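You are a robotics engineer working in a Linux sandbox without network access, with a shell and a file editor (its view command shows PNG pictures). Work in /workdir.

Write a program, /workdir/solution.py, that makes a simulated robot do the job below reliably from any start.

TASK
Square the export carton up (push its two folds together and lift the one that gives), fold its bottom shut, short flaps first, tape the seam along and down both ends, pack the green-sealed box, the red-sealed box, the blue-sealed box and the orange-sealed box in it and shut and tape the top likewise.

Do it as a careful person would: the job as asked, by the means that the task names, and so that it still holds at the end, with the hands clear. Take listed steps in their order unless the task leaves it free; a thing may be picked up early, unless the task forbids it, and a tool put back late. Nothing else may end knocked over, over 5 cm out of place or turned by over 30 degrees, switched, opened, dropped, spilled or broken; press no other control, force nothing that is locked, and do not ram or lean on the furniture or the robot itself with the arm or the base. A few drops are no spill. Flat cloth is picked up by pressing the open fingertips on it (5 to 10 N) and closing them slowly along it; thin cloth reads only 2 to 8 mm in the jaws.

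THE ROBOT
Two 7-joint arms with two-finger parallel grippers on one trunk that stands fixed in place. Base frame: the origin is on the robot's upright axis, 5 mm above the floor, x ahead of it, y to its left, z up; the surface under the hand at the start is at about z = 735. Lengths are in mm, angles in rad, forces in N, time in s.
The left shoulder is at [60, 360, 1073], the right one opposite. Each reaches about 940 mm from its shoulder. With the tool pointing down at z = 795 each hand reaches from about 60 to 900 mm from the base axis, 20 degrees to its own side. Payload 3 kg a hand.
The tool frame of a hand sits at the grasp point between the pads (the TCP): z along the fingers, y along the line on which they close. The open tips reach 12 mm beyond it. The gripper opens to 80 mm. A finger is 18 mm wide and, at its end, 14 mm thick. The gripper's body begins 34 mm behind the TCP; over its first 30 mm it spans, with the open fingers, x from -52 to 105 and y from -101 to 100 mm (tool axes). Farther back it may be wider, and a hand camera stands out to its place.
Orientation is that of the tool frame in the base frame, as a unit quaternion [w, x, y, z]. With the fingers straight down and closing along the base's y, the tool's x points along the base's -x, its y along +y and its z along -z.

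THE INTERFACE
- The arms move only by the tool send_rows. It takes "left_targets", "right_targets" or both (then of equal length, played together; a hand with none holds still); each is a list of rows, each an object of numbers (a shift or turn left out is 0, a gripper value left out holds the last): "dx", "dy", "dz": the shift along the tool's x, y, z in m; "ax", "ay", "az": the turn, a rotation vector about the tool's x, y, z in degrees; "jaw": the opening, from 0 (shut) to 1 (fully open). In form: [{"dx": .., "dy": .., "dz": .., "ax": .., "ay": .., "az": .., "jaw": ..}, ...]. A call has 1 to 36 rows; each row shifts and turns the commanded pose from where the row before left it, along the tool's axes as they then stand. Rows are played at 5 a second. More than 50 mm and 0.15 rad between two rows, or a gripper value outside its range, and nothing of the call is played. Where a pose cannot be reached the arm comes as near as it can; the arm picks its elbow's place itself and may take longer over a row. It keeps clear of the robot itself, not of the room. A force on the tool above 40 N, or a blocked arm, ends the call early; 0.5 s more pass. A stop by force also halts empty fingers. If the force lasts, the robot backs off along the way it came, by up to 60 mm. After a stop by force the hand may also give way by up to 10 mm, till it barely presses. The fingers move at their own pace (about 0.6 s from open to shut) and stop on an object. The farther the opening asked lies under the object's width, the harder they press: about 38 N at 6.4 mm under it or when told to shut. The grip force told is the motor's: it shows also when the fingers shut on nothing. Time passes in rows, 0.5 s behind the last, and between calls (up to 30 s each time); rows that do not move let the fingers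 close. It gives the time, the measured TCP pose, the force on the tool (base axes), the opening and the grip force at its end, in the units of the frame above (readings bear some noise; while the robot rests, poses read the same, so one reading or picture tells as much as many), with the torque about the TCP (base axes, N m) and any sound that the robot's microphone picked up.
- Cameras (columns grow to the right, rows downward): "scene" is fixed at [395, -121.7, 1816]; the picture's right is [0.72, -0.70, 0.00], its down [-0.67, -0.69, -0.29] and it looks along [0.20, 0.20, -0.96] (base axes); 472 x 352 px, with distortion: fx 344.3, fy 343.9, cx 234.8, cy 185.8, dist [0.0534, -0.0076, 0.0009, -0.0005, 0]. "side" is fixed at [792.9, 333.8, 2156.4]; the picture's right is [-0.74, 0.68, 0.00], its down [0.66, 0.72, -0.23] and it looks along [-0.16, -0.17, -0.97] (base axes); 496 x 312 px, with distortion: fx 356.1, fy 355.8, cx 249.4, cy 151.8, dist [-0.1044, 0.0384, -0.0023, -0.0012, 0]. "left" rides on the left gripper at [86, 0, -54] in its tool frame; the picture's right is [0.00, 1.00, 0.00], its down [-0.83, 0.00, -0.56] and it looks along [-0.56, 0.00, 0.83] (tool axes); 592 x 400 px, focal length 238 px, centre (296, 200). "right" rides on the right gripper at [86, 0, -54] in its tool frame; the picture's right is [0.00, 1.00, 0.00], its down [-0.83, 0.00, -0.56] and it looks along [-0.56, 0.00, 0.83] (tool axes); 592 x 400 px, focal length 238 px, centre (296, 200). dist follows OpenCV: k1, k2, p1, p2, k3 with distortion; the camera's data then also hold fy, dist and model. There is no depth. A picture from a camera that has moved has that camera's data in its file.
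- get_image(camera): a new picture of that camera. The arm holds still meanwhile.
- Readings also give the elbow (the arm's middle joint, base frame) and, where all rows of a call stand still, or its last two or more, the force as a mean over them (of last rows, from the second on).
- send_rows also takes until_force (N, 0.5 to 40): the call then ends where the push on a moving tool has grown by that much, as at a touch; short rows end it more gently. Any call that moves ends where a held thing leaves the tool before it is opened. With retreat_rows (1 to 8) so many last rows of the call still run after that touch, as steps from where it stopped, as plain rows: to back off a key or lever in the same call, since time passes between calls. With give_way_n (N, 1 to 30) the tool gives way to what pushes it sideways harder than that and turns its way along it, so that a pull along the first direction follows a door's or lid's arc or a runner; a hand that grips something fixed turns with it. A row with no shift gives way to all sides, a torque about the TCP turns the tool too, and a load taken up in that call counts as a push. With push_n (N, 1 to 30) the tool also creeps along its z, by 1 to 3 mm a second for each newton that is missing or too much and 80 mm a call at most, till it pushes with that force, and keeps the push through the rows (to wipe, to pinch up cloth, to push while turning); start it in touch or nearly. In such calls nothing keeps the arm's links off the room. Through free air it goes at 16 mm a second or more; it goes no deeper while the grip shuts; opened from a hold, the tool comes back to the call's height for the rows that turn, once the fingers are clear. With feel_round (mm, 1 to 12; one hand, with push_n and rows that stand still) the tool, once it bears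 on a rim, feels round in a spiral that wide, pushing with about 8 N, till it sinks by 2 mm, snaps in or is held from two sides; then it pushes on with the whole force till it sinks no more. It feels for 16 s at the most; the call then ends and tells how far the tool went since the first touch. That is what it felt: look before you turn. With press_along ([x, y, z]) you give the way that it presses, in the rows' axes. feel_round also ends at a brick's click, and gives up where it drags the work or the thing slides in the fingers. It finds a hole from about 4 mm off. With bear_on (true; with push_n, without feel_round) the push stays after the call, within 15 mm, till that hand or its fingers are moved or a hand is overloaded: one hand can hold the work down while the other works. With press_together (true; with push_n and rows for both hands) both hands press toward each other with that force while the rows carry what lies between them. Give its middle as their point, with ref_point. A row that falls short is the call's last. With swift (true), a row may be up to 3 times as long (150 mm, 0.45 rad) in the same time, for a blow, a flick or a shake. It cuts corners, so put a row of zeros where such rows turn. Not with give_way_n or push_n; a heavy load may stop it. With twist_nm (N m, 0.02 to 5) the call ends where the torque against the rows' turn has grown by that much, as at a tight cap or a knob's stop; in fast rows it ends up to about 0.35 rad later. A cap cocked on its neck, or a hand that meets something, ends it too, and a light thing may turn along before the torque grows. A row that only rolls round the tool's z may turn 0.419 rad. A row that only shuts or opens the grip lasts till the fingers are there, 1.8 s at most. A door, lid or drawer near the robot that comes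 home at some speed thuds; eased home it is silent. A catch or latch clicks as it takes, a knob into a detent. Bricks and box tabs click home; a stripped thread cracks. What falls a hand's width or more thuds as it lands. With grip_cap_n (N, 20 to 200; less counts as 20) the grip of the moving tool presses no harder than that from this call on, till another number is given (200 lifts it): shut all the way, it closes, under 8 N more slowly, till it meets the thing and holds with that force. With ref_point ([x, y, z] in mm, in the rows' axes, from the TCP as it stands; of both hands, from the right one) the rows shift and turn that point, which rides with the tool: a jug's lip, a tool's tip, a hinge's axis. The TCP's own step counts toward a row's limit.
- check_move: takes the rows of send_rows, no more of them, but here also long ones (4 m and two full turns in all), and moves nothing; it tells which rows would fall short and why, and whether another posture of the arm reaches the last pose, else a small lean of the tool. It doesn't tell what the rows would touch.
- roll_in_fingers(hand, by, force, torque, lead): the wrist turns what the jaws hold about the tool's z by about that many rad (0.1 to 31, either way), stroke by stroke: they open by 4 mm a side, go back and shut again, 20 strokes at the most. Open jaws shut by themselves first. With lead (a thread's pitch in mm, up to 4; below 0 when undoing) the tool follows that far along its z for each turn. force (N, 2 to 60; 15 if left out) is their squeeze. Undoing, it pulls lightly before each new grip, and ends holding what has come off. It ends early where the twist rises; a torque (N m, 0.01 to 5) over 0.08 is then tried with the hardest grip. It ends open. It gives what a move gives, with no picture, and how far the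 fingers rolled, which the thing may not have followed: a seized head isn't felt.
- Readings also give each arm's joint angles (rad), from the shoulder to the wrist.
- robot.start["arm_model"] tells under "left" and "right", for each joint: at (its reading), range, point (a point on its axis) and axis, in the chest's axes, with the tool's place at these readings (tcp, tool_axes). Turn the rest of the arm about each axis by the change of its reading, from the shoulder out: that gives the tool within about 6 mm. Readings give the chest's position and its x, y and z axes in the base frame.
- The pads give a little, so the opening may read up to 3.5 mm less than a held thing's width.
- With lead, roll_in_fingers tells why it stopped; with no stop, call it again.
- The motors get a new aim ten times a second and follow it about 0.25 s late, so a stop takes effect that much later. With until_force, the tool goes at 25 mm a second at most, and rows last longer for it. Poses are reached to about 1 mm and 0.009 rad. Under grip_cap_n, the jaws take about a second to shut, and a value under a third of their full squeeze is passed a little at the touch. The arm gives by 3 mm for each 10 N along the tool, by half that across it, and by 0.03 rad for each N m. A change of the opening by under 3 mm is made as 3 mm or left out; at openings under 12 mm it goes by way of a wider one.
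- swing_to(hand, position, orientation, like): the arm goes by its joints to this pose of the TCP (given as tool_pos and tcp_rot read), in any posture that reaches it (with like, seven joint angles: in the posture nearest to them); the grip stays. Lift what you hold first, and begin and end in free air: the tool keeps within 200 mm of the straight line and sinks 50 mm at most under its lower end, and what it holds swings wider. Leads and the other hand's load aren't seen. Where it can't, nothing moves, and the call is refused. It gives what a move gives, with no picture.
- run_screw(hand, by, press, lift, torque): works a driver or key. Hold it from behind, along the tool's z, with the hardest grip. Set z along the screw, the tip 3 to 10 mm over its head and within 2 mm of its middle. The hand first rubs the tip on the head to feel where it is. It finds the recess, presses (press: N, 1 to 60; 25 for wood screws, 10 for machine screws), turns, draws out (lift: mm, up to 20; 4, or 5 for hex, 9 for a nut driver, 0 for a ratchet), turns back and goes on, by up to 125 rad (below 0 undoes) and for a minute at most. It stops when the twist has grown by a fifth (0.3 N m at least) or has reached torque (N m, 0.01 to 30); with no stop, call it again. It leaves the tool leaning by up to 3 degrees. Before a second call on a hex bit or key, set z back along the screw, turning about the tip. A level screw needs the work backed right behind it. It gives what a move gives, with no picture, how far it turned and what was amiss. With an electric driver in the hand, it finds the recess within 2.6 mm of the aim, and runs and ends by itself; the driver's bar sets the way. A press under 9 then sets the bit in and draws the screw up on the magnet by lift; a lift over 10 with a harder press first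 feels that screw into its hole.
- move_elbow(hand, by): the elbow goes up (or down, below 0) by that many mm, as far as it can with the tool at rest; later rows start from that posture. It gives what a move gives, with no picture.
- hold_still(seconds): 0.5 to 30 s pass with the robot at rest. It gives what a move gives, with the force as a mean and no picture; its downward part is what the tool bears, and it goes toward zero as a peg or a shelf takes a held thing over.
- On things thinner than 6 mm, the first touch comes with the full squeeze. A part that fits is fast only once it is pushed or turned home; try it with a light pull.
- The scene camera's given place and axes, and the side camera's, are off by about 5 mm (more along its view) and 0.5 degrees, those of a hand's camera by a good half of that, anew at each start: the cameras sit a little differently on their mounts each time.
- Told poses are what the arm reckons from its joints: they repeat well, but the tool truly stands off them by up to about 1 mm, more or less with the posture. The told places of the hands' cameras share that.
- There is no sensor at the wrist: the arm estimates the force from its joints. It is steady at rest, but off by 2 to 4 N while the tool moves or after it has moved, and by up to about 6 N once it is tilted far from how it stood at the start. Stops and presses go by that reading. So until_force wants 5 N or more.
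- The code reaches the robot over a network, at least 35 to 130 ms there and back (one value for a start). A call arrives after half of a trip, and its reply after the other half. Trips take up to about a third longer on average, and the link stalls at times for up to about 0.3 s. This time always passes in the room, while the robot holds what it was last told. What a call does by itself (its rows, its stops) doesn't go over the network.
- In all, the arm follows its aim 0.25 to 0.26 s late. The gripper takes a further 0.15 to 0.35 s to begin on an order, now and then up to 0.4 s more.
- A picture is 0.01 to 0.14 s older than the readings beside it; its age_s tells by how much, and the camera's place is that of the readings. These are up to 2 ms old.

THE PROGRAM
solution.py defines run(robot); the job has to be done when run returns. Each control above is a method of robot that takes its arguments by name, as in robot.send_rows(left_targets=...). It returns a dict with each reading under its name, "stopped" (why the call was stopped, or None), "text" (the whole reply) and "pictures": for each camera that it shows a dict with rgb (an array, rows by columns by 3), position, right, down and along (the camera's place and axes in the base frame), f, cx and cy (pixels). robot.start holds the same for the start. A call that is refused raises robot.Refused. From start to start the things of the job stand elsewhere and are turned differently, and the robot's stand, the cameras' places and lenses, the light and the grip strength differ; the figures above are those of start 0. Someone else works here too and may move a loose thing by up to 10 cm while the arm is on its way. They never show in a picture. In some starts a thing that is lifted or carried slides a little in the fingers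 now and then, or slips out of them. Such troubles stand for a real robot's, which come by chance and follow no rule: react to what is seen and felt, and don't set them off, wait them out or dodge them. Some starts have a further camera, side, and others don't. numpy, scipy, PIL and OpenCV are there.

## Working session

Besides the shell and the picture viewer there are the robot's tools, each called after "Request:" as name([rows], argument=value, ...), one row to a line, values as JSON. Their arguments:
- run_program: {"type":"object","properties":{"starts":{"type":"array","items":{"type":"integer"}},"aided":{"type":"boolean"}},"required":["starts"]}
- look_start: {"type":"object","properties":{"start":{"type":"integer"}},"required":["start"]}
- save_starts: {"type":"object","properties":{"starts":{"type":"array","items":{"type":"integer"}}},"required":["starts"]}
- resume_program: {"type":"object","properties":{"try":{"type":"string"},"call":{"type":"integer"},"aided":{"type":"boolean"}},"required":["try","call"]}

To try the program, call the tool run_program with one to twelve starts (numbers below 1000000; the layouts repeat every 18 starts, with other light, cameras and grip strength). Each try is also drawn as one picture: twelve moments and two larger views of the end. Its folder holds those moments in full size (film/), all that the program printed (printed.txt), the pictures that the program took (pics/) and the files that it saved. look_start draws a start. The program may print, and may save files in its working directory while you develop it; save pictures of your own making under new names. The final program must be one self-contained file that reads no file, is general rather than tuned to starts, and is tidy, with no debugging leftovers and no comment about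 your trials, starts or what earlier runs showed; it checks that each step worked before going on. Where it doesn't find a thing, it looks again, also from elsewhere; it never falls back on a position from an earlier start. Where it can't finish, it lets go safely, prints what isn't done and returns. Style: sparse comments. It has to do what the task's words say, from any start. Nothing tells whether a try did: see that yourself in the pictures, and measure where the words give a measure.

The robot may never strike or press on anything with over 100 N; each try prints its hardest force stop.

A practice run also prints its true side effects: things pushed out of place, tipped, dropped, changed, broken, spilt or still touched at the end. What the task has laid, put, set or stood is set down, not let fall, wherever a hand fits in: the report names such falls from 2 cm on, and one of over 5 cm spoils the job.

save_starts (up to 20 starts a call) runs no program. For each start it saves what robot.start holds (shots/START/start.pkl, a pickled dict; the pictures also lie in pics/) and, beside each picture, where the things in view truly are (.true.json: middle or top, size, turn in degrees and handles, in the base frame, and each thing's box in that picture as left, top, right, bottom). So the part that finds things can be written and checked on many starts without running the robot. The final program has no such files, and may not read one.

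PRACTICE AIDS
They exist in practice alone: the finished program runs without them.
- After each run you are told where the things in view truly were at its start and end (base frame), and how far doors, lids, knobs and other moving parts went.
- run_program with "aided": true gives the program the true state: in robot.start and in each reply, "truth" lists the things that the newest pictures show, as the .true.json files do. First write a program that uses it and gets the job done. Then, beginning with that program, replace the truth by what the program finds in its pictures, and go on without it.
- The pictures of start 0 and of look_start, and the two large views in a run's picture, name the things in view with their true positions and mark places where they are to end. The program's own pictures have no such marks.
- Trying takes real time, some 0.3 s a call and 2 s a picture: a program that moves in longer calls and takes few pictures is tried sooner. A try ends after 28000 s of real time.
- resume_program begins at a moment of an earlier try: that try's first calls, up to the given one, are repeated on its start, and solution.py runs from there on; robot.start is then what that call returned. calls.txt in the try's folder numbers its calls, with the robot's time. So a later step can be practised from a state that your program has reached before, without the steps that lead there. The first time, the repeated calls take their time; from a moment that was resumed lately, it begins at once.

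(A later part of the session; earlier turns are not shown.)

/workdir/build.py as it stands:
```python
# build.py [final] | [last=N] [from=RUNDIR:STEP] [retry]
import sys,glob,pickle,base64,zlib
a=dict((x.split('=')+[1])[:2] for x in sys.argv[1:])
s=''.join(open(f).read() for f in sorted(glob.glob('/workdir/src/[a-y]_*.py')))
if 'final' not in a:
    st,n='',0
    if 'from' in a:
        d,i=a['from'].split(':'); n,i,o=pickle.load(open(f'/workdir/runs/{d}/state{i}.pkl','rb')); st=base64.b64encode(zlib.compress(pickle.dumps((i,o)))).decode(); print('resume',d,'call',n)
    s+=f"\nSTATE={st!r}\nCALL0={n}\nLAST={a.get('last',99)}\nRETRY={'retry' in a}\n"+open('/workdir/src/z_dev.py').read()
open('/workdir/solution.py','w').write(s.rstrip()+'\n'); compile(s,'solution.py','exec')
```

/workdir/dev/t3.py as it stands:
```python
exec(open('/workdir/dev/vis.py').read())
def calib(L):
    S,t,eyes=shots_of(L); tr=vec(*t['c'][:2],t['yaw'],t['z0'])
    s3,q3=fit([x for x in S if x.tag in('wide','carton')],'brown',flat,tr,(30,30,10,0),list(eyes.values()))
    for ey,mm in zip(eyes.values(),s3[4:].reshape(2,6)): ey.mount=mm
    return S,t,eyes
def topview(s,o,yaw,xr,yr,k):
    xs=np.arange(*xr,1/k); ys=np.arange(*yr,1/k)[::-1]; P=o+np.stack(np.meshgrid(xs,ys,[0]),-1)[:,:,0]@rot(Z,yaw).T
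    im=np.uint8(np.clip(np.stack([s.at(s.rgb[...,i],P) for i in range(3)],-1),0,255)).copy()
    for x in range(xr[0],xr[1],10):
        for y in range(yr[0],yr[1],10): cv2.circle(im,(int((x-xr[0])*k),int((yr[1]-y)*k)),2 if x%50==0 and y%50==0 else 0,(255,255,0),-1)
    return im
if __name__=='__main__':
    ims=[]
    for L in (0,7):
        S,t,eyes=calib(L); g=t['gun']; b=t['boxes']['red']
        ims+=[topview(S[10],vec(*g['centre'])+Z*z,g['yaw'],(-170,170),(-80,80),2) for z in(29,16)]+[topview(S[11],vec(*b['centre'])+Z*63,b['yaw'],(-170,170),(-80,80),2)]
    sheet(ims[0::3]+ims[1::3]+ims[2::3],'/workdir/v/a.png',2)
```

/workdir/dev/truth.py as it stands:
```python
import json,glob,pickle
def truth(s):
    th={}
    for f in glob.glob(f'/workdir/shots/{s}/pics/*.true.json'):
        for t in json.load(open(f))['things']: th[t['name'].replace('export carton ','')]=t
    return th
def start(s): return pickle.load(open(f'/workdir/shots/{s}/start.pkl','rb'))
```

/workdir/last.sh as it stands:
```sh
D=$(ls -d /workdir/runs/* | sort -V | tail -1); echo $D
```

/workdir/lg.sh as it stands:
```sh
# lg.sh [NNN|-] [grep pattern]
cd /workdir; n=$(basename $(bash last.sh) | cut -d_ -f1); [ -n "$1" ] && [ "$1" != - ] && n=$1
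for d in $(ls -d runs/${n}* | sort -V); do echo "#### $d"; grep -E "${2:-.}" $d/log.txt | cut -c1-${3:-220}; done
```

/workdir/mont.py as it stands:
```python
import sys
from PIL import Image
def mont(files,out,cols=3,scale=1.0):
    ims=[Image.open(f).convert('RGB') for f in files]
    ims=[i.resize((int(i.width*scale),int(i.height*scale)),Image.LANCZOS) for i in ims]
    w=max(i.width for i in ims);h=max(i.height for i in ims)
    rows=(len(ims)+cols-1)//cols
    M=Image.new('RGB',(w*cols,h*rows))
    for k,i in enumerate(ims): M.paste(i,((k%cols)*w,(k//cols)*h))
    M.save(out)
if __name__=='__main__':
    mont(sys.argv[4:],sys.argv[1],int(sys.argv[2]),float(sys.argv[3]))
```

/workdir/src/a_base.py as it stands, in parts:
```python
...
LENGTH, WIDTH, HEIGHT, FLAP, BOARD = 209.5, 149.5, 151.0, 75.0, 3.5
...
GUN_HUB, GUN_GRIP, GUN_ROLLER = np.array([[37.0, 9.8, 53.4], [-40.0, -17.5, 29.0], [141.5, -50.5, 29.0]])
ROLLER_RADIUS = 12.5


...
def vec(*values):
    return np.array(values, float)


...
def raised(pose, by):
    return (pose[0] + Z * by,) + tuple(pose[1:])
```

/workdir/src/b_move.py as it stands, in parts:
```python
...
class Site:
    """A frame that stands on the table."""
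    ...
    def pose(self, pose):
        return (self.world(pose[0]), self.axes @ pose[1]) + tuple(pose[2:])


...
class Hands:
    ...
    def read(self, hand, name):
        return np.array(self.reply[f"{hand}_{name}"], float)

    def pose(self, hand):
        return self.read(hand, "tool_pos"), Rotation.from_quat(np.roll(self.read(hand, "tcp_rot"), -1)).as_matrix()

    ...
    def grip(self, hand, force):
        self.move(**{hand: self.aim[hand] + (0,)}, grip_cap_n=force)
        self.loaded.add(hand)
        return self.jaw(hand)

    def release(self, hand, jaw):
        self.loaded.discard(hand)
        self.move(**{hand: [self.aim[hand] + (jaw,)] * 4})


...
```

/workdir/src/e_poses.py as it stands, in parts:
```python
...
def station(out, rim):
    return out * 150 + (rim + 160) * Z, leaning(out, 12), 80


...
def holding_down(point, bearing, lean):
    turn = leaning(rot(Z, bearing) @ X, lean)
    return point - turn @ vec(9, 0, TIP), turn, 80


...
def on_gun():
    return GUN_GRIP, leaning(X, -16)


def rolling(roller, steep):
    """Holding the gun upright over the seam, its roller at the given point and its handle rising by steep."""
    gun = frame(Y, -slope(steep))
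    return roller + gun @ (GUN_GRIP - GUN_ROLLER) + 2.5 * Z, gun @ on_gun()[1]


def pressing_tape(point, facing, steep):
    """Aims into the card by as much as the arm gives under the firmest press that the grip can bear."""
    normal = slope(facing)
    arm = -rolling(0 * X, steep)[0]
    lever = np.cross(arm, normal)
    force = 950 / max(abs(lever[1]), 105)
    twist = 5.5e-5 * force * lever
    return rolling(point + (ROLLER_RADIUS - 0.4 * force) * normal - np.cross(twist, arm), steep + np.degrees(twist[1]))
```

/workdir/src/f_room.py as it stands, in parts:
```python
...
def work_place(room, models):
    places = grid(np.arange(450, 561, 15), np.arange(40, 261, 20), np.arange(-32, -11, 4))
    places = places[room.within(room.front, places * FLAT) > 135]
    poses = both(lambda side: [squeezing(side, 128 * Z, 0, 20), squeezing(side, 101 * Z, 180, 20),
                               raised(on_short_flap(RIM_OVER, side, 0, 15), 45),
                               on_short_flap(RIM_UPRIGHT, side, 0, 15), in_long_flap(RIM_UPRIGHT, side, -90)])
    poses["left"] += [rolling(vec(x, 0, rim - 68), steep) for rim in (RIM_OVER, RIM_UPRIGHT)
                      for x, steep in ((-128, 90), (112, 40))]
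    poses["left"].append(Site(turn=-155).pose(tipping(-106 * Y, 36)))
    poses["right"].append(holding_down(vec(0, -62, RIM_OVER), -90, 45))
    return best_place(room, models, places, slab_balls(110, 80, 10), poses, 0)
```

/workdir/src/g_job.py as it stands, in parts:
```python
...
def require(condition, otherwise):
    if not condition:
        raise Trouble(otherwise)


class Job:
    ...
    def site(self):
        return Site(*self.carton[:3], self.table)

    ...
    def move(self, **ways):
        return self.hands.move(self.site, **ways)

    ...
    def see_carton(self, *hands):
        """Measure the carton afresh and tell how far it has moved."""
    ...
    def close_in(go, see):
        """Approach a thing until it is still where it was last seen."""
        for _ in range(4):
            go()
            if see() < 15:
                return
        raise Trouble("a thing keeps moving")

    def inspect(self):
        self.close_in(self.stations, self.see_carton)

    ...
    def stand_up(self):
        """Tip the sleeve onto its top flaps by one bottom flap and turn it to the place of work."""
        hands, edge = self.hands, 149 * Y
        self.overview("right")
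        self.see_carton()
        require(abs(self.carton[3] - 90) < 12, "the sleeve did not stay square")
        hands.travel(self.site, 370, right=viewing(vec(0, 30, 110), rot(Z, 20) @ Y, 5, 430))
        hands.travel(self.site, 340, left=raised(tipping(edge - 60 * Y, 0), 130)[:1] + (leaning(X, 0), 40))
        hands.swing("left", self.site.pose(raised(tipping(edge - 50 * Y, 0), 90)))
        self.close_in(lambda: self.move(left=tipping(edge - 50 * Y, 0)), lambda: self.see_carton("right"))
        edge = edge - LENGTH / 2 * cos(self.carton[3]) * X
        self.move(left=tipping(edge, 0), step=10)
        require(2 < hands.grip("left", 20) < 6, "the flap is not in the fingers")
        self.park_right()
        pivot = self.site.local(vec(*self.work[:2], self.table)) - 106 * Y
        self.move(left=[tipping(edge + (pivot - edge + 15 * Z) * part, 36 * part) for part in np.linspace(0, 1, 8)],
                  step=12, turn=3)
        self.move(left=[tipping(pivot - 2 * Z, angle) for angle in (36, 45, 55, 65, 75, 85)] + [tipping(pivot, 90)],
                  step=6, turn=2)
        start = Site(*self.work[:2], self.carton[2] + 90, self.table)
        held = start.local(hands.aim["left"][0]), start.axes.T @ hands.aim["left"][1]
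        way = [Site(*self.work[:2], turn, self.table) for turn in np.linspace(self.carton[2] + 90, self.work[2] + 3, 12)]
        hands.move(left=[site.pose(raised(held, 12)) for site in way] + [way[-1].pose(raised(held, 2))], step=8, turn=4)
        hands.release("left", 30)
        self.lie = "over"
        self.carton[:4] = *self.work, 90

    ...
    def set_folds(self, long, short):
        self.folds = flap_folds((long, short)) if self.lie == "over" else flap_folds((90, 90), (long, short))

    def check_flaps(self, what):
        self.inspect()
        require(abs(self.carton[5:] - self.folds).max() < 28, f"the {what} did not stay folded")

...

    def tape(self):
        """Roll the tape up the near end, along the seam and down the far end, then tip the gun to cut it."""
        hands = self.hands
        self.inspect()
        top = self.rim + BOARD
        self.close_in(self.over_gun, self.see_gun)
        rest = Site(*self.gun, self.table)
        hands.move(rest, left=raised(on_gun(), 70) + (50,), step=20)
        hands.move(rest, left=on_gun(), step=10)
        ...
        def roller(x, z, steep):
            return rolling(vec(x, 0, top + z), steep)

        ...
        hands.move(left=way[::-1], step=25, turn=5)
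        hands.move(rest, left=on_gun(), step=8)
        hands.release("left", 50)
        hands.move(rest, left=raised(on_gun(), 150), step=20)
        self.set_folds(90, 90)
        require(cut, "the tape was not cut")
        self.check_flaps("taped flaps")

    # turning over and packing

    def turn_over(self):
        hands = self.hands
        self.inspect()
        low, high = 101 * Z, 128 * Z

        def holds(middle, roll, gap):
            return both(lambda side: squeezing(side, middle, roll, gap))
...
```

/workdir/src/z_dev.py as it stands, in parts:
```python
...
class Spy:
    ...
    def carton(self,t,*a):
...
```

Request:
resume_program(try="056_start0", call=122, aided=true)

```text
start 0: the program ran to its end; ended at 447 s after 50 calls; force stops 0; side effects: none; picture: runs/058_start0/film.png
truly, at the start (base frame, mm): green-sealed box middle [736.0, -183.0, 802.0], turned 87.0 degrees; export carton inside top [621.0, 240.0, 813.0], turned -119.0 degrees; red-sealed box middle [678.0, -178.0, 802.0], turned 87.0 degrees; blue-sealed box middle [620.0, -177.0, 802.0], turned 87.0 degrees; orange-sealed box middle [562.0, -172.0, 802.0], turned 87.0 degrees; export carton left bottom flap middle [600.0, 286.0, 743.0], turned to 0.0 degrees (shut 90.0, open 0.0); export carton front bottom flap middle [582.0, 262.0, 737.0], turned to 0.0 degrees (shut 90.0, open 0.0); export carton left wall middle [696.0, 233.0, 743.0], turned to 2.0 degrees (shut 90.0, open 0.0); ribbed foam stand middle [649.0, -178.0, 752.0], turned 87.0 degrees; export carton back bottom flap middle [510.0, 131.0, 746.0], turned to 0.0 degrees (shut 90.0, open 0.0); export carton back wall middle [609.0, 76.0, 746.0], turned to 178.0 degrees (shut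 90.0, open 0.0); export carton left top flap middle [793.0, 180.0, 743.0], turned to 0.0 degrees (shut 90.0, open 0.0); export carton front top flap middle [781.0, 152.0, 737.0], turned to 0.0 degrees (shut 90.0, open 0.0); export carton right bottom flap middle [499.0, 102.0, 739.0], turned to -0.0 degrees (shut 90.0, open 0.0); export carton right wall middle [595.0, 49.0, 739.0], turned to 2.0 degrees (shut 90.0, open 0.0); red tape gun middle [667.0, 492.0, 764.0], turned 3.0 degrees
truly, at the end (base frame, mm): export carton middle [439.0, -35.0, 886.0], turned -7.0 degrees; green-sealed box middle [736.0, -183.0, 802.0], turned 87.0 degrees; export carton inside top [448.0, 41.0, 956.0], turned -7.0 degrees; red-sealed box middle [678.0, -178.0, 802.0], turned 87.0 degrees; blue-sealed box middle [620.0, -177.0, 802.0], turned 87.0 degrees; orange-sealed box middle [562.0, -172.0, 802.0], turned 87.0 degrees; red tape gun middle [664.0, 491.0, 764.0], turned 3.0 degrees; export carton front bottom flap middle [443.0, 3.0, 962.0], turned to 90.3 degrees (shut 90.0, open 0.0); export carton left bottom flap middle [381.0, 48.0, 958.0], turned to 90.1 degrees (shut 90.0, open 0.0); export carton right bottom flap middle [518.0, 34.0, 958.0], turned to 90.2 degrees (shut 90.0, open 0.0); export carton back bottom flap middle [456.0, 79.0, 962.0], turned to 90.3 degrees (shut 90.0, open 0.0); export carton left wall middle [343.0, 53.0, 886.0], turned to 88.5 degrees (shut 90.0, open 0.0); export carton right wall middle [556.0, 29.0, 886.0], turned to 88.5 degrees (shut 90.0, open 0.0); export carton back wall middle [460.0, 117.0, 886.0], turned to 91.5 degrees (shut 90.0, open 0.0); export carton front top flap middle [439.0, -34.0, 773.0], turned to 2.1 degrees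 (shut 90.0, open 0.0); export carton right top flap middle [556.0, 29.0, 777.0], turned to -0.0 degrees (shut 90.0, open 0.0)
truly, parts that move: export carton left bottom flap turns from 90 (shut) to 0 (open) degrees: 0 at the start, 0 to 90.1 on the way, 90.1 at the end; export carton front bottom flap turns from 90 (shut) to 0 (open) degrees: 0 at the start, 0 to 90.3 on the way, 90.3 at the end; export carton left wall turns from 90 (shut) to 0 (open) degrees: 2 at the start, 2 to 89 on the way, 88.5 at the end; export carton back bottom flap turns from 90 (shut) to 0 (open) degrees: 0 at the start, 0 to 90.4 on the way, 90.3 at the end; export carton back wall turns from 90 (shut) to 0 (open) degrees: 178 at the start, 91 to 178 on the way, 91.5 at the end; export carton left top flap turns from 90 (shut) to 0 (open) degrees: 0 at the start, 0 to 0 on the way, 0 at the end; export carton front top flap turns from 90 (shut) to 0 (open) degrees: 0 at the start, 0 to 3.4 on the way, 2.1 at the end; export carton right bottom flap turns from 90 (shut) to 0 (open) degrees: -0 at the start, -0 to 90.2 on the way, 90.2 at the end
```

```bash
cd /workdir && bash lg.sh | tail -n +12
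```

```text
  133 tape l F[1 -2 -3] w22.0 T0.09 c[0 -5 0] pitch0.0 yaw2.2 49 49 88 88 gun[-149 0 29] st90 
* see_carton p4 m0.93 [449.6  46.7  -6.7  89.2   0. ] [44 80 52 80 1 1 0 2] err [-0.1  3.9  0.2] th89 z150.6 bb49 fb49 lb88 rb88
  135 tape r F[2 -2 -1] w79.8 c[0 -5 0] pitch0.0 yaw2.1 49 49 88 88 gun[-149 0 29] st90 
  136 tape r F[-2 1 14] w79.4 c[0 -8 0] pitch0.0 yaw2.5 90 90 90 90 gun[-149 0 29] st90 
  137 tape l F[2 -3 -4] w22.0 T-0.01 c[0 -8 0] pitch0.0 yaw2.5 90 90 90 90 gun[-128 0 -71] st90 
  138 tape l F[-5 -3 -4] w22.1 T1.08 c[0 -8 0] pitch-0.0 yaw2.4 90 90 90 90 gun[-122 0 -73] st88 
  139 tape l F[-4 -2 -5] w22.1 T1.06 c[0 -8 0] pitch-0.2 yaw2.5 90 90 90 90 gun[-120 0 -41] st88 
  140 tape l F[-4 -3 -5] w22.1 T1.11 c[1 -8 0] pitch-0.2 yaw2.4 90 90 90 90 gun[-120 -1 -8] st88 
  141 tape l F[-5 -1 -5] w22.2 T1.14 c[1 -9 1] pitch-0.2 yaw2.6 90 90 90 90 gun[-121 -1 -6] st87 
  142 tape l F[-5 -1 5] w22.4 T0.93 c[0 -9 0] pitch0.0 yaw2.5 90 90 90 90 gun[-113 -1 4] st87  heard: rip
  143 tape l F[-2 -3 0] w22.4 T0.64 c[0 -9 0] pitch0.0 yaw2.6 90 90 90 90 gun[-111 -1 7] st86 
  144 tape l F[-3 -3 0] w22.3 T0.36 c[0 -9 0] pitch0.0 yaw2.5 90 90 90 90 gun[-113 -1 7] st84 
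  145 tape l F[-1 -4 6] w22.0 T0.00 c[0 -8 0] pitch0.0 yaw2.5 90 90 90 90 gun[-65 0 11] st85  heard: rip, rip
  146 tape r F[0 0 0] w79.8 c[0 -8 0] pitch0.0 yaw2.5 90 90 90 90 gun[-65 0 10] st86 
  147 tape r F[0 0 16] w79.8 c[0 -8 0] pitch0.0 yaw2.6 90 90 90 90 gun[-65 0 10] st86 
  148 tape l F[0 -3 6] w22.0 T-0.15 c[0 -8 0] pitch0.0 yaw2.6 90 90 90 90 gun[-29 0 11] st80  heard: rip, rip
  149 tape l F[1 -4 8] w22.0 T0.55 c[0 -8 0] pitch0.0 yaw2.6 90 90 90 90 gun[25 0 11] st64  heard: rip, rip, rip
  150 tape l F[-1 -4 8] w22.0 T0.75 c[0 -8 0] pitch0.0 yaw2.6 90 90 90 90 gun[31 0 10] st62 
  151 tape l F[0 -2 6] w22.1 T1.03 c[0 -8 0] pitch0.0 yaw2.5 90 90 90 90 gun[85 0 9] st45  heard: rip, rip, rip
  152 tape l F[0 -4 6] w22.1 T0.97 c[0 -8 0] pitch0.0 yaw2.5 90 90 90 90 gun[100 1 11] st43  heard: rip
  153 tape l F[0 -4 2] w22.1 T0.59 c[0 -8 0] pitch0.0 yaw2.5 90 90 90 90 gun[101 1 10] st42 
  154 tape l F[1 -3 5] w22.1 T0.65 c[0 -8 0] pitch0.0 yaw2.5 90 90 90 90 gun[101 0 10] st40 
  155 tape l F[2 -2 6] w22.1 T1.00 c[0 -8 0] pitch0.0 yaw2.5 90 90 90 90 gun[101 1 9] st38 
  156 tape l F[3 -3 10] w22.3 T1.35 c[0 -8 0] pitch0.0 yaw2.5 90 90 90 90 gun[100 0 10] st37 
  157 tape l F[3 -4 9] w26.9 T1.58 c[0 -8 0] pitch0.0 yaw2.5 90 90 90 90 gun[73 0 11] st23  heard: rip
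  158 tape l F[2 -4 10] w31.6 T2.23 c[0 -7 0] pitch0.1 yaw2.7 90 90 90 90 gun[57 0 11] st13  heard: rip
  159 tape l F[3 -3 12] w32.2 T2.18 c[0 -7 0] pitch0.1 yaw2.7 90 90 90 90 gun[50 0 10] st16 
  160 tape l F[3 -4 12] w32.8 T2.47 c[0 -7 0] pitch0.1 yaw2.7 90 90 90 90 gun[46 0 11] st17 
  161 tape l F[2 -5 12] w33.7 T2.43 c[0 -7 0] pitch0.1 yaw2.7 90 90 90 90 gun[41 1 10] st19 
  162 tape l F[4 -5 15] w34.6 T2.65 c[0 -7 0] pitch0.1 yaw2.7 90 90 90 90 gun[35 1 12] st21 
  163 tape l F[0 -2 6] w34.8 T1.22 c[0 -7 0] pitch0.1 yaw2.7 90 90 90 90 gun[70 2 11] st24 
  164 tape l F[1 -3 -3] w22.0 T-0.09 r F[2 0 0] w79.8 c[0 -7 0] pitch0.1 yaw2.7 90 90 90 90 gun[99 5 61] st90  heard: snap
  165 tape l F[-1 1 -3] w22.0 T0.27 c[0 -7 0] pitch0.1 yaw2.7 90 90 90 90 
  166 tape l F[0 0 -3] w22.0 T0.43 c[0 -7 0] pitch0.1 yaw2.7 90 90 90 90 
  167 tape l F[0 1 1] w22.0 T0.43 c[0 -7 0] pitch0.1 yaw2.7 90 90 90 90 
  168 tape l F[0 0 2] w50.0 T0.26 
  169 tape l F[0 0 2] w50.0 T0.17 
FAILED tape the bottom Trouble('the tape was not cut')
```

```bash
cd /workdir && python3 - <<'E'
p='src/a_base.py'; s=open(p).read()
s=s.replace("ROLLER_RADIUS = 12.5\n",""); open(p,'w').write(s)
p='src/e_poses.py'; s=open(p).read()
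s=s[:s.index("def pressing_tape")]; open(p,'w').write(s)
p='src/f_room.py'; s=open(p).read()
s=s.replace("((-128, 90), (112, 40))","((-126, 98), (118, 42))"); open(p,'w').write(s)
p='src/g_job.py'; s=open(p).read()
a=s.index("    def tape(self):"); b=s.index("    # turning over and packing")
s=s[:a]+'''    def roller(self, x, z, steep, y=0):
        return rolling(vec(x, y, self.rim + BOARD + z), steep)

    def gun_way(self):
        lifted = Site(*self.gun, self.table).pose(raised(on_gun(), 100))
        return [lifted, (lifted[0] + vec(-40, -60, 200), lifted[1]), self.site.pose(self.roller(-40, 75, 90, 200))]

    def take_gun(self):
        hands = self.hands
        self.close_in(self.over_gun, self.see_gun)
        rest = Site(*self.gun, self.table)
        hands.move(rest, left=raised(on_gun(), 70) + (50,), step=20)
        hands.move(rest, left=on_gun(), step=10)
        require(abs(hands.grip("left", 200) - 22) < 3, "the gun's handle is not in the fingers")
        hands.move(left=self.gun_way()[0], step=10)
        hands.move(left=self.gun_way(), step=25, turn=5)

    def put_gun_back(self):
        hands, rest = self.hands, Site(*self.gun, self.table)
        hands.move(left=self.gun_way()[::-1], step=25, turn=5)
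        hands.move(rest, left=on_gun(), step=8)
        hands.release("left", 50)
        hands.move(rest, left=raised(on_gun(), 150), step=20)

    def lay_tape(self):
        """Roll the tape up the near end, along the seam and down the far end, then tip the gun to cut it."""
        hands = self.hands

        def holder(x, y, z):
            return holding_down(vec(x, y, self.rim + BOARD + z), *((-90, 45) if y else (-45, 30)))

        def twist():
            return hands.read("left", "torque") @ self.site.axes[:, 1]

        def roll(*track):
            self.move(left=[self.roller(*place) for place in track], step=3, turn=2)

        def roll_on_wall(x, heights, steep, wanted):
            for z in heights:
                roll((x, z, steep))
                x += np.clip(7 * (wanted - twist()), -4, 4)
            return x

        self.move(left=self.roller(-135, 75, 90), step=25)
        self.see_carton("right")
        self.move(right=holder(40, 0, 80))
        self.move(right=holder(40, 0, -6), step=8)
        self.move(left=[self.roller(-130, 20, 92), self.roller(-126, -70, 98)], step=15)
        free, hands.heard = twist(), ""
        x = roll_on_wall(-113, (-70, -68, -40, -8), 99, free + 0.85)
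        roll((x, 0, 99), (x + 2, 5, 98), (x + 7, 8.5, 96), (-95, 9, 94), (-65, 9, 88))
        self.move(right=[holder(40, 0, 40), holder(0, -62, 25)], step=15)
        self.move(right=holder(0, -62, -6), step=5)
        roll((-28, 9, 80), (32, 8, 62), (85, 6.5, 44), (103, 6.5, 42))
        for x in range(106, 125, 2):
            roll((x, 6.5, 42))
            if twist() < free + 0.1:
                break
        roll((x + 4, 2, 42), (x + 6, -4, 42))
        x = roll_on_wall(x + 6, (-10, -14, -30, -50, -70), 41, free - 0.9)
        whole = "snap" not in hands.heard
        for steep in (46, 50, 54, 58):
            if "snap" not in hands.heard:
                roll((x + (steep - 42) * 0.4, -70, steep))
        whole = whole and "snap" in hands.heard
        self.move(left=self.roller(150, -55, 56), step=5)
        self.move(left=[self.roller(150, 30, 70), self.roller(100, 75, 90)],
                  right=[holder(0, -62, 20), station(-Y, self.rim)], step=15)
        return whole

    def tape(self):
        self.inspect()
        self.take_gun()
        whole = self.lay_tape()
        self.put_gun_back()
        self.set_folds(90, 90)
        require(whole, "the tape did not go on in one piece")
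        self.check_flaps("taped flaps")

'''+s[b:]
open(p,'w').write(s)
E
cat dev/t6.py
```

```text
__name__='x'; exec(open('/workdir/dev/t3.py').read())
from truth import start
for f in('b_move','e_poses','f_room'): exec(open(f'/workdir/src/{f}.py').read())
import lay2
np.set_printoptions(precision=0)
M={h:ArmModel(start(5),h) for h in SIDES}
_bp=best_place
def best_place(room,models,places,balls,poses,worth):
    t0=time.time(); b=_bp(room,models,places,balls,poses,worth); s=Site(*b,room.table)
    sp=[(round(models[h].posture(s.pose(p))[1]),h[0],i) for h in SIDES for i,p in enumerate(poses[h])]
    cl=[(round(room.clearance(hand_balls([p]),b[None])[0]),h[0],i) for h in SIDES for i,p in enumerate(poses[h])]+[(round(room.clearance(balls,b[None])[0]),'c',0)]
    print(' |',b,*min(cl),'q',*min(sp),f'{time.time()-t0:.0f}s',end=''); return b
ims=[]
for L in range(18):
    S,t,eyes=calib(L); z0=t['z0']; tr=vec(*t['c'][:2],t['yaw'],z0); g=t['gun'] or dict(centre=[790,560],yaw=10)
    room=Room(S[:2]+S[5:7]+S[8:],z0,flat(tr),Site(*g['centre'][:2],g['yaw'],z0),Site(*t['stand']['centre'][:2],t['stand']['yaw'],z0))
    print(L,end=''); o=opening_place(room,M,tr); w=work_place(room,M); q=squaring_place(room,M,w); print()
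    im=lay2.tile(L)[0]
    lay2.rbox(im,o,(359,301),o[2],(255,255,0)); lay2.rbox(im,w,(216,156),w[2],(255,0,0)); lay2.rbox(im,q,(330,301),q[2],(0,255,255))
    for i,j in zip(*np.nonzero(room.others==0)): cv2.circle(im,lay2.P((150+10*i,-600+10*j)),0,(255,0,0))
    for n,d in(room.front,room.wall): cv2.line(im,lay2.P(n*d+np.cross(Z,n)*1500),lay2.P(n*d-np.cross(Z,n)*1500),(0,0,0))
    ims.append(im)
sheet(ims,'/workdir/v/a.png',4)
```

```bash
cd /workdir && sed -i 's/o=opening_place(room,M,tr)/o=opening_place(room,M,tr[:3])/' dev/t6.py && time python3 dev/t6.py 2>&1 | tail -20; python3 build.py
```

```text
0 | [ 600.  180. -119.] 31 c 0 q 29 r 1 0s | [480.  80. -24.] 23 r 1 q 11 l 3 1s | [ 410.  105. -179.] 28 c 0 q 33 l 0 0s
1 | [ 460.  260. -114.] 57 c 0 q 22 r 1 0s | [450.  80. -24.] 31 c 0 q 7 l 7 2s | [ 410.   60. -179.] 29 c 0 q 32 l 0 0s
2 | [640. 160. -86.] 29 l 0 q 18 r 1 0s | [465. 120. -24.] 9 r 1 q 5 l 3 0s | [ 410.  135. -179.] 44 c 0 q 35 l 0 0s
3 | [ 560.  180. -138.] 40 c 0 q 20 r 1 0s | [480.  60. -24.] 36 r 1 q 12 l 7 1s | [ 410.  120. -179.] 36 c 0 q 34 l 0 0s
4 | [ 600.  100. -138.] 28 c 0 q 16 r 1 0s | [450.  40. -28.] 15 l 1 q 11 l 3 0s | [ 410.   45. -183.] 50 c 0 q 36 l 0 0s
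5 | [ 560.  200. -100.] 27 l 0 q 19 r 1 0s | [465.  60. -28.] 43 c 0 q 11 l 3 2s | [ 410.  150. -183.] 46 c 0 q 39 l 0 0s
6 | [ 520.  160. -138.] 31 l 0 q 15 r 1 0s | [525.  80. -12.] 31 l 8 q 11 l 7 1s | [ 470.   45. -167.] 56 l 1 q 29 l 1 0s
7 | [ 580.  100. -138.] 19 c 0 q 15 r 1 0s | [450.  40. -32.] 7 l 1 q 10 l 8 0s | [ 410.   60. -187.] 54 c 0 q 40 l 0 0s
8 | [ 640.  240. -116.] 44 c 0 q 44 r 1 0s | [480.  60. -24.] 48 c 0 q 12 l 7 2s | [ 410.  135. -179.] 33 c 0 q 34 l 0 0s
9 | [ 486.  199. -124.] 75 l 1 q 17 r 1 0s | [465.  60. -28.] 34 l 8 q 12 l 3 2s | [ 410.   60. -183.] 80 c 0 q 36 l 0 0s
10 | [ 620.  160. -125.] 50 c 0 q 37 r 1 0s | [525.  80. -12.] 63 r 1 q 11 l 7 2s | [ 470.   75. -167.] 64 c 0 q 30 l 0 0s
11 | [480. 280. -87.] 38 l 0 q 22 r 1 0s | [495. 160. -28.] 18 l 8 q 7 l 3 2s | [ 410.  210. -183.] 50 c 0 q 43 l 0 0s
12 | [ 480.  240. -138.] 57 c 0 q 34 r 2 0s | [480.  80. -24.] 36 l 8 q 12 l 3 2s | [ 425.   75. -179.] 55 c 0 q 35 l 0 0s
13 | [ 500.  200. -138.] 17 c 0 q 18 r 1 0s | [495. 180. -28.] 22 r 1 q 5 l 3 2s | [ 410.  180. -183.] 37 c 0 q 41 l 0 0s
14 | [ 600.  140. -138.] 38 l 0 q 20 r 1 1s | [450.  40. -28.] 47 l 1 q 11 l 7 1s | [ 410.   45. -183.] 55 c 0 q 36 l 0 0s
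15 | [ 634.  157. -138.] 18 c 0 q 24 l 1 0s | [510. 140. -12.] 19 l 1 q 8 l 7 1s | [ 455.   90. -167.] 37 l 1 q 28 l 0 0s
16 | [ 520.  160. -118.] 35 l 0 q 18 r 1 0s | [465.  60. -28.] 29 l 1 q 12 l 3 1s | [ 410.  105. -183.] 50 c 0 q 37 l 0 0s
17 | [ 620.  140. -125.] 42 c 0 q 27 r 1 0s | [465.  60. -28.] 26 r 1 q 11 l 3 1s | [ 410.   45. -183.] 37 c 0 q 36 l 0 0s
real	0m35.550s
user	0m35.239s
sys	0m0.396s
```

Request:
run_program(starts=[0], aided=true)

```text
start 0: the program ran to its end; ended at 432 s after 162 calls; force stops 0; side effects: none; picture: runs/059_start0/film.png
truly, at the start (base frame, mm): green-sealed box middle [736.0, -183.0, 802.0], turned 87.0 degrees; export carton inside top [621.0, 240.0, 813.0], turned -119.0 degrees; red-sealed box middle [678.0, -178.0, 802.0], turned 87.0 degrees; blue-sealed box middle [620.0, -177.0, 802.0], turned 87.0 degrees; orange-sealed box middle [562.0, -172.0, 802.0], turned 87.0 degrees; export carton left bottom flap middle [600.0, 286.0, 743.0], turned to 0.0 degrees (shut 90.0, open 0.0); export carton front bottom flap middle [582.0, 262.0, 737.0], turned to 0.0 degrees (shut 90.0, open 0.0); export carton left wall middle [696.0, 233.0, 743.0], turned to 2.0 degrees (shut 90.0, open 0.0); ribbed foam stand middle [649.0, -178.0, 752.0], turned 87.0 degrees; export carton back bottom flap middle [510.0, 131.0, 746.0], turned to 0.0 degrees (shut 90.0, open 0.0); export carton back wall middle [609.0, 76.0, 746.0], turned to 178.0 degrees (shut 90.0, open 0.0); export carton left top flap middle [793.0, 180.0, 743.0], turned to 0.0 degrees (shut 90.0, open 0.0); export carton front top flap middle [781.0, 152.0, 737.0], turned to 0.0 degrees (shut 90.0, open 0.0); export carton right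 bottom flap middle [499.0, 102.0, 739.0], turned to -0.0 degrees (shut 90.0, open 0.0); export carton right wall middle [595.0, 49.0, 739.0], turned to 2.0 degrees (shut 90.0, open 0.0); red tape gun middle [667.0, 492.0, 764.0], turned 3.0 degrees
truly, at the end (base frame, mm): export carton middle [455.0, 1.0, 886.0], turned -14.0 degrees; green-sealed box middle [736.0, -183.0, 802.0], turned 87.0 degrees; export carton inside top [474.0, 76.0, 956.0], turned -14.0 degrees; red-sealed box middle [678.0, -178.0, 802.0], turned 87.0 degrees; blue-sealed box middle [620.0, -177.0, 802.0], turned 87.0 degrees; orange-sealed box middle [562.0, -172.0, 802.0], turned 87.0 degrees; red tape gun middle [665.0, 493.0, 764.0], turned 3.0 degrees; export carton front bottom flap middle [464.0, 38.0, 962.0], turned to 90.3 degrees (shut 90.0, open 0.0); export carton right bottom flap middle [541.0, 60.0, 958.0], turned to 90.0 degrees (shut 90.0, open 0.0); export carton left bottom flap middle [408.0, 92.0, 958.0], turned to 90.0 degrees (shut 90.0, open 0.0); export carton back bottom flap middle [485.0, 113.0, 962.0], turned to 90.3 degrees (shut 90.0, open 0.0); export carton right wall middle [578.0, 50.0, 886.0], turned to 89.0 degrees (shut 90.0, open 0.0); export carton left wall middle [371.0, 102.0, 886.0], turned to 89.0 degrees (shut 90.0, open 0.0); export carton back wall middle [494.0, 150.0, 886.0], turned to 91.0 degrees (shut 90.0, open 0.0); export carton front top flap middle [455.0, 3.0, 773.0], turned to 2.0 degrees (shut 90.0, open 0.0); export carton back top flap middle [494.0, 150.0, 773.0], turned to 0.7 degrees (shut 90.0, open 0.0)
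truly, parts that move: export carton left bottom flap turns from 90 (shut) to 0 (open) degrees: 0 at the start, 0 to 142.2 on the way, 90 at the end; export carton front bottom flap turns from 90 (shut) to 0 (open) degrees: 0 at the start, -92 to 90.3 on the way, 90.3 at the end; export carton left wall turns from 90 (shut) to 0 (open) degrees: 2 at the start, 2 to 135 on the way, 89 at the end; export carton back bottom flap turns from 90 (shut) to 0 (open) degrees: 0 at the start, -91.8 to 90.3 on the way, 90.3 at the end; export carton back wall turns from 90 (shut) to 0 (open) degrees: 178 at the start, 45 to 178 on the way, 91 at the end; export carton left top flap turns from 90 (shut) to 0 (open) degrees: 0 at the start, 0 to 1.4 on the way, 1.4 at the end; export carton front top flap turns from 90 (shut) to 0 (open) degrees: 0 at the start, 0 to 3.4 on the way, 2 at the end; export carton right bottom flap turns from 90 (shut) to 0 (open) degrees: -0 at the start, -0 to 140.8 on the way, 90 at the end
```

```bash
cd /workdir && bash lg.sh | sed -n '/== 4/p;/FAIL/p;/== 9/,$p'
```

```text
== 4 square the carton up call 26 t 48.4 [480.  80. -24.]
== 9 tape the bottom call 113 t 316.7 
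  114 stations l F[1 -1 0] w79.9 r F[0 -2 0] w80.0 
* see_carton p39 m0.61 [481.2  72.8 -16.4  89.4   0. ] [49 80 48 80 4 3 3 4] err [0.3 0.3 0.1] th89 z151.3 bb51 fb50 lb88 rb88
  117 over_gun l F[0 -1 2] w79.9 
* see_gun p40 m0.79 [666.5 492.2   3. ] err [-0.5  0.2  0. ] z29.0
  119 take_gun l F[1 2 1] w51.5 
  120 take_gun l F[-1 0 1] w51.5 
  121 take_gun l F[0 1 2] w22.0 
  122 take_gun l F[-1 -1 -3] w22.0 c[0 0 1] pitch0.0 yaw-0.1 51 50 88 88 
  123 take_gun l F[0 -4 -3] w22.0 c[0 0 1] pitch-0.1 yaw-0.1 51 50 88 88 gun[-39 201 75] st90 
  124 lay_tape l F[1 -2 -5] w22.0 T-0.10 c[0 0 1] pitch-0.1 yaw-0.1 51 50 88 88 gun[-137 1 75] st90 
* see_carton p41 m0.88 [481.8  76.9 -16.3  89.6   0. ] [46 80 53 80 1 0 0 2] err [-0.2  4.5  0.2] th89 z151.3 bb51 fb50 lb88 rb88
  126 lay_tape r F[2 -1 -1] w80.0 c[0 0 1] pitch0.1 yaw-0.1 51 50 88 88 gun[-136 1 75] st90 
  127 lay_tape r F[0 1 14] w79.4 c[0 -2 1] pitch0.0 yaw-0.0 90 90 90 90 gun[-136 1 75] st90 
  128 lay_tape l F[2 -3 -3] w22.0 T0.05 c[0 -2 1] pitch0.0 yaw-0.0 90 90 90 90 gun[-127 1 -70] st98 
  129 lay_tape l F[-3 -3 -4] w22.0 T0.93 c[0 -2 1] pitch0.0 yaw0.1 90 90 90 90 gun[-122 0 -72] st97  heard: rip
  130 lay_tape l F[-2 -3 -4] w22.0 T0.80 c[0 -2 1] pitch-0.0 yaw0.1 90 90 90 90 gun[-122 0 -70] st97 
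  131 lay_tape l F[-5 0 -3] w22.0 T0.79 c[0 -2 1] pitch-0.0 yaw0.1 90 90 90 90 gun[-122 1 -43] st96 
  132 lay_tape l F[-3 -1 -3] w22.0 T0.79 c[0 -2 1] pitch-0.1 yaw0.2 90 90 90 90 gun[-120 1 -11] st97  heard: rip, rip
  133 lay_tape l F[-1 -3 4] w22.0 T-0.19 c[0 -2 1] pitch0.0 yaw0.2 90 90 90 90 gun[-65 1 10] st88  heard: rip, rip, rip
  134 lay_tape r F[1 -1 0] w80.0 c[0 -2 1] pitch-0.1 yaw0.3 90 90 90 90 gun[-64 1 11] st88 
  135 lay_tape r F[0 -1 15] w80.0 c[0 -2 1] pitch0.0 yaw0.2 90 90 90 90 gun[-65 1 10] st88 
  136 lay_tape l F[1 -3 11] w22.0 T0.40 c[0 -3 1] pitch-0.1 yaw0.3 90 90 90 90 gun[-10 0 11] st72  heard: rip, rip, rip
  137 lay_tape l F[0 -2 7] w21.9 T0.96 c[0 -3 1] pitch-0.1 yaw0.3 90 90 90 90 gun[41 0 11] st55  heard: rip, rip, rip
  138 lay_tape l F[0 -2 2] w21.9 Q[-10 48 37 69 51 89 -58] T0.49 c[0 -3 1] pitch0.0 yaw0.3 90 90 90 90 gun[98 1 11] st41  heard: rip, rip, rip
  139 lay_tape l F[-1 -2 3] w21.9 Q[-10 48 37 68 51 89 -58] T0.70 c[0 -3 1] pitch-0.1 yaw0.3 90 90 90 90 gun[100 0 11] st41 
  140 lay_tape l F[0 -2 3] w21.9 Q[-10 49 37 67 51 89 -58] T0.61 c[0 -3 1] pitch-0.1 yaw0.3 90 90 90 90 gun[103 1 11] st41 
  141 lay_tape l F[3 -4 3] w21.9 Q[-10 49 37 67 51 89 -58] T0.29 c[0 -3 1] pitch0.0 yaw0.3 90 90 90 90 gun[107 1 10] st41 
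  142 lay_tape l F[4 -4 0] w21.9 Q[-9 50 37 66 50 89 -59] T-0.34 c[0 -3 1] pitch0.0 yaw0.3 90 90 90 90 gun[113 2 5] st43 
  143 lay_tape l F[5 -4 -3] w22.0 Q[-8 51 36 64 50 89 -59] T-0.69 c[0 -3 1] pitch0.1 yaw0.2 90 90 90 90 gun[121 2 -6] st43  heard: rip
  144 lay_tape l F[5 -3 -4] w22.0 Q[-8 53 36 63 49 89 -58] T-0.53 c[0 -3 1] pitch0.1 yaw0.2 90 90 90 90 gun[121 1 -12] st42 
  145 lay_tape l F[6 -4 -4] w22.0 Q[-8 53 36 64 50 89 -60] T-0.66 c[0 -3 1] pitch0.1 yaw0.2 90 90 90 90 gun[120 2 -17] st43 
  146 lay_tape l F[7 -4 -3] w22.1 Q[-8 53 36 65 49 88 -61] T-0.81 c[0 -3 1] pitch0.1 yaw0.4 90 90 90 90 gun[120 2 -33] st43  heard: rip
  147 lay_tape l F[6 -5 -5] w22.1 Q[-8 54 36 65 49 88 -63] T-0.97 c[0 -3 1] pitch0.1 yaw0.4 90 90 90 90 gun[120 2 -53] st43  heard: rip
  148 lay_tape l F[5 -3 -4] w22.1 Q[-8 56 35 65 48 87 -63] T-0.64 c[0 -3 1] pitch0.1 yaw0.4 90 90 90 90 gun[121 2 -73] st43 
  149 lay_tape l F[8 -4 -2] w22.1 Q[-10 52 36 72 49 85 -69] T-0.59 c[-1 -2 1] pitch0.1 yaw0.7 90 90 90 90 gun[120 3 -71] st47 
  150 lay_tape l F[8 -6 -1] w22.1 Q[-12 48 37 77 50 83 -74] T-0.57 c[-2 -1 1] pitch0.1 yaw1.6 90 90 90 90 gun[124 3 -71] st52 
  151 lay_tape l F[10 -5 2] w22.1 Q[-13 45 38 81 51 81 -79] T-0.62 c[-4 0 1] pitch0.1 yaw2.2 90 90 90 90 gun[126 2 -69] st56 
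  152 lay_tape l F[11 -6 2] w22.1 Q[-15 42 39 85 52 79 -84] T-0.60 c[-7 0 1] pitch0.1 yaw2.6 90 90 90 90 gun[127 2 -68] st60 
  153 lay_tape l F[1 -2 -4] w22.1 Q[-11 49 37 72 49 83 -76] T-0.17 c[-7 0 1] pitch0.0 yaw2.6 90 90 90 90 gun[152 1 -56] st57 
  154 lay_tape l F[2 -4 -4] w22.0 T0.04 r F[0 -1 0] w80.0 c[-7 1 1] pitch0.1 yaw2.4 90 90 90 90 gun[99 0 75] st90  heard: snap
  155 put_gun_back l F[1 -2 -4] w22.0 c[-7 1 1] pitch-0.0 yaw2.4 90 90 90 90 
  156 put_gun_back l F[-2 0 -2] w22.0 c[-7 1 1] pitch-0.0 yaw2.4 90 90 90 90 
  157 put_gun_back l F[1 -1 0] w22.0 c[-7 1 1] pitch-0.0 yaw2.4 90 90 90 90 
  158 put_gun_back l F[0 -1 2] w50.0 
  159 put_gun_back l F[0 0 3] w50.0 
FAILED tape the bottom Trouble('the tape did not go on in one piece')
FAILED tape the bottom Trouble('the tape did not go on in one piece')
```

```bash
cd /workdir && python3 - <<'E'
p='src/g_job.py'; s=open(p).read()
a=s.index('        whole = "snap" not in hands.heard'); b=s.index("        self.move(left=[self.roller(150, 30, 70)")
s=s[:a]+'''        whole = all("rip" in sounds for sounds in walls) and "snap" not in hands.heard
        self.move(left=self.roller(160, -70, 50), step=5)
'''+s[b:]
s=s.replace("""            for z in heights:
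                roll((x, z, steep))
                x += np.clip(7 * (wanted - twist()), -4, 4)
            return x
""","""            before = len(hands.heard)
            for z in heights:
                roll((x, z, steep))
                x += np.clip(7 * (wanted - twist()), -4, 4)
            walls.append(hands.heard[before:])
            return x
""")
s=s.replace('free, hands.heard = twist(), ""','free, walls, hands.heard = twist(), [], ""')
s=s.replace("then tip the gun to cut it.","then draw the gun off to cut it.")
s=s.replace("self.work[2] + 3, 12)]","self.work[2] + self.carton[3] - 90, 12)]")
s=s.replace("(-10, -14, -30, -50, -70), 41, free - 0.9)","(-10, -14, -30, -50, -75), 41, free - 0.85)")
s=s.replace("roll((-28, 9, 80), (32, 8, 62)","roll((-28, 9.5, 80), (32, 8.5, 62)")
open(p,'w').write(s)
E
ls runs/059_start0/*.png; python3 mont.py v/a.png 1 1 runs/059_start0/fit39.png runs/059_start0/fit29.png;  python3 build.py from=059_start0:9
```

```text
runs/059_start0/film.png
runs/059_start0/fit22.png
runs/059_start0/fit25.png
runs/059_start0/fit27.png
runs/059_start0/fit29.png
runs/059_start0/fit31.png
runs/059_start0/fit33.png
runs/059_start0/fit37.png
runs/059_start0/fit39.png
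resume 059_start0 call 113
```

View /workdir/v/a.png

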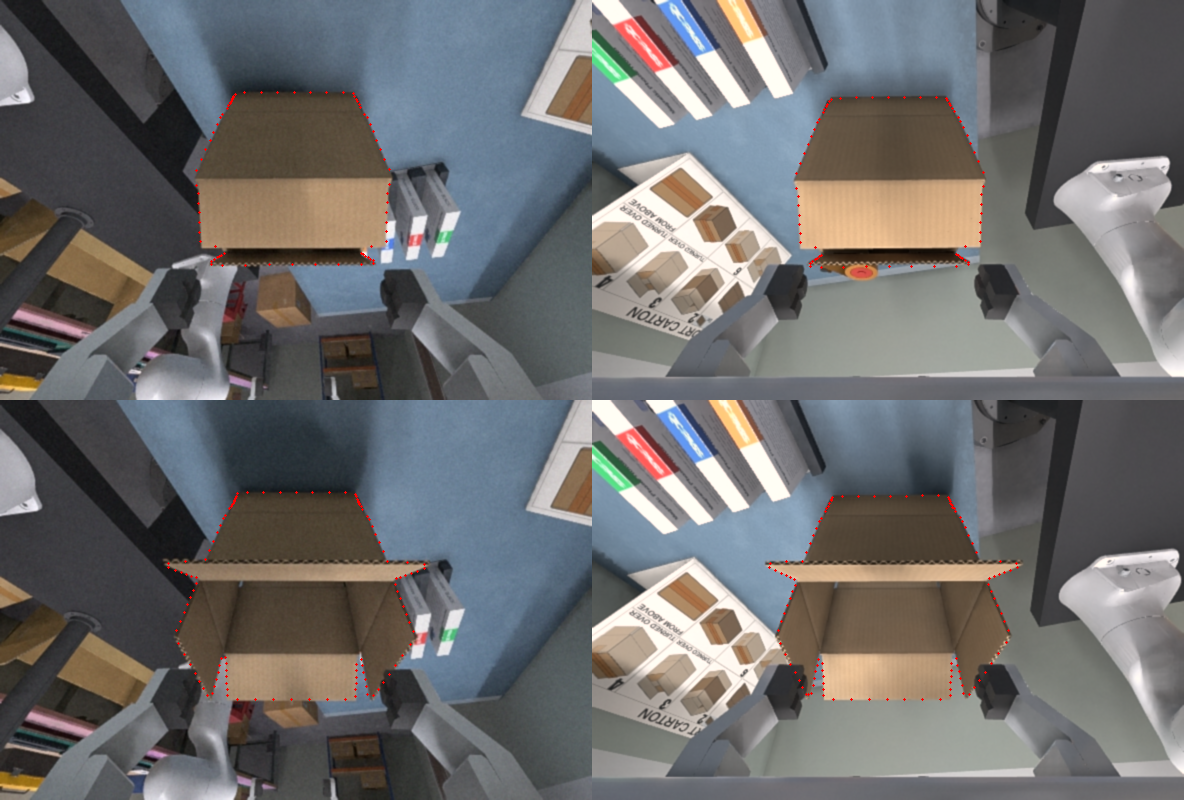

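Request:
resume_program(try="059_start0", call=113, aided=true)

```text
start 0: the program ran to its end; ended at 319 s after 6 calls; force stops 0; side effects: none; picture: runs/060_start0/film.png
truly, at the start (base frame, mm): green-sealed box middle [736.0, -183.0, 802.0], turned 87.0 degrees; export carton inside top [621.0, 240.0, 813.0], turned -119.0 degrees; red-sealed box middle [678.0, -178.0, 802.0], turned 87.0 degrees; blue-sealed box middle [620.0, -177.0, 802.0], turned 87.0 degrees; orange-sealed box middle [562.0, -172.0, 802.0], turned 87.0 degrees; export carton left bottom flap middle [600.0, 286.0, 743.0], turned to 0.0 degrees (shut 90.0, open 0.0); export carton front bottom flap middle [582.0, 262.0, 737.0], turned to 0.0 degrees (shut 90.0, open 0.0); export carton left wall middle [696.0, 233.0, 743.0], turned to 2.0 degrees (shut 90.0, open 0.0); ribbed foam stand middle [649.0, -178.0, 752.0], turned 87.0 degrees; export carton back bottom flap middle [510.0, 131.0, 746.0], turned to 0.0 degrees (shut 90.0, open 0.0); export carton back wall middle [609.0, 76.0, 746.0], turned to 178.0 degrees (shut 90.0, open 0.0); export carton left top flap middle [793.0, 180.0, 743.0], turned to 0.0 degrees (shut 90.0, open 0.0); export carton front top flap middle [781.0, 152.0, 737.0], turned to 0.0 degrees (shut 90.0, open 0.0); export carton right bottom flap middle [499.0, 102.0, 739.0], turned to -0.0 degrees (shut 90.0, open 0.0); export carton right wall middle [595.0, 49.0, 739.0], turned to 2.0 degrees (shut 90.0, open 0.0); red tape gun middle [667.0, 492.0, 764.0], turned 3.0 degrees
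truly, at the end (base frame, mm): export carton middle [458.0, -1.0, 886.0], turned -16.0 degrees; green-sealed box middle [736.0, -183.0, 802.0], turned 87.0 degrees; export carton inside top [480.0, 73.0, 956.0], turned -16.0 degrees; red-sealed box middle [678.0, -178.0, 802.0], turned 87.0 degrees; blue-sealed box middle [620.0, -177.0, 802.0], turned 87.0 degrees; orange-sealed box middle [562.0, -172.0, 802.0], turned 87.0 degrees; export carton front bottom flap middle [466.0, 27.0, 987.0], turned to 50.0 degrees (shut 90.0, open 0.0); export carton back bottom flap middle [495.0, 118.0, 986.0], turned to 50.8 degrees (shut 90.0, open 0.0); export carton left bottom flap middle [415.0, 92.0, 960.0], turned to 87.6 degrees (shut 90.0, open 0.0); export carton right bottom flap middle [547.0, 54.0, 960.0], turned to 87.6 degrees (shut 90.0, open 0.0); export carton back wall middle [504.0, 146.0, 886.0], turned to 90.8 degrees (shut 90.0, open 0.0); export carton right wall middle [583.0, 43.0, 886.0], turned to 89.2 degrees (shut 90.0, open 0.0); export carton left wall middle [378.0, 103.0, 886.0], turned to 89.2 degrees (shut 90.0, open 0.0); export carton front top flap middle [458.0, 0.0, 773.0], turned to 1.8 degrees (shut 90.0, open 0.0); export carton back top flap middle [503.0, 145.0, 773.0], turned to 1.1 degrees (shut 90.0, open 0.0); export carton left top flap middle [379.0, 103.0, 777.0], turned to 1.4 degrees (shut 90.0, open 0.0)
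truly, parts that move: export carton left bottom flap turns from 90 (shut) to 0 (open) degrees: 0 at the start, 0 to 142.2 on the way, 87.6 at the end; export carton front bottom flap turns from 90 (shut) to 0 (open) degrees: 0 at the start, -92 to 87.7 on the way, 50 at the end; export carton left wall turns from 90 (shut) to 0 (open) degrees: 2 at the start, 2 to 135 on the way, 89.2 at the end; export carton back bottom flap turns from 90 (shut) to 0 (open) degrees: 0 at the start, -91.8 to 88.4 on the way, 50.8 at the end; export carton back wall turns from 90 (shut) to 0 (open) degrees: 178 at the start, 45 to 178 on the way, 90.8 at the end; export carton left top flap turns from 90 (shut) to 0 (open) degrees: 0 at the start, 0 to 1.4 on the way, 1.4 at the end; export carton front top flap turns from 90 (shut) to 0 (open) degrees: 0 at the start, 0 to 1.8 on the way, 1.8 at the end; export carton right bottom flap turns from 90 (shut) to 0 (open) degrees: -0 at the start, -0 to 140.8 on the way, 87.6 at the end
```

```bash
cd /workdir && bash lg.sh | sed -n '/put_gun/,$p'
```

```text
(no output)
```

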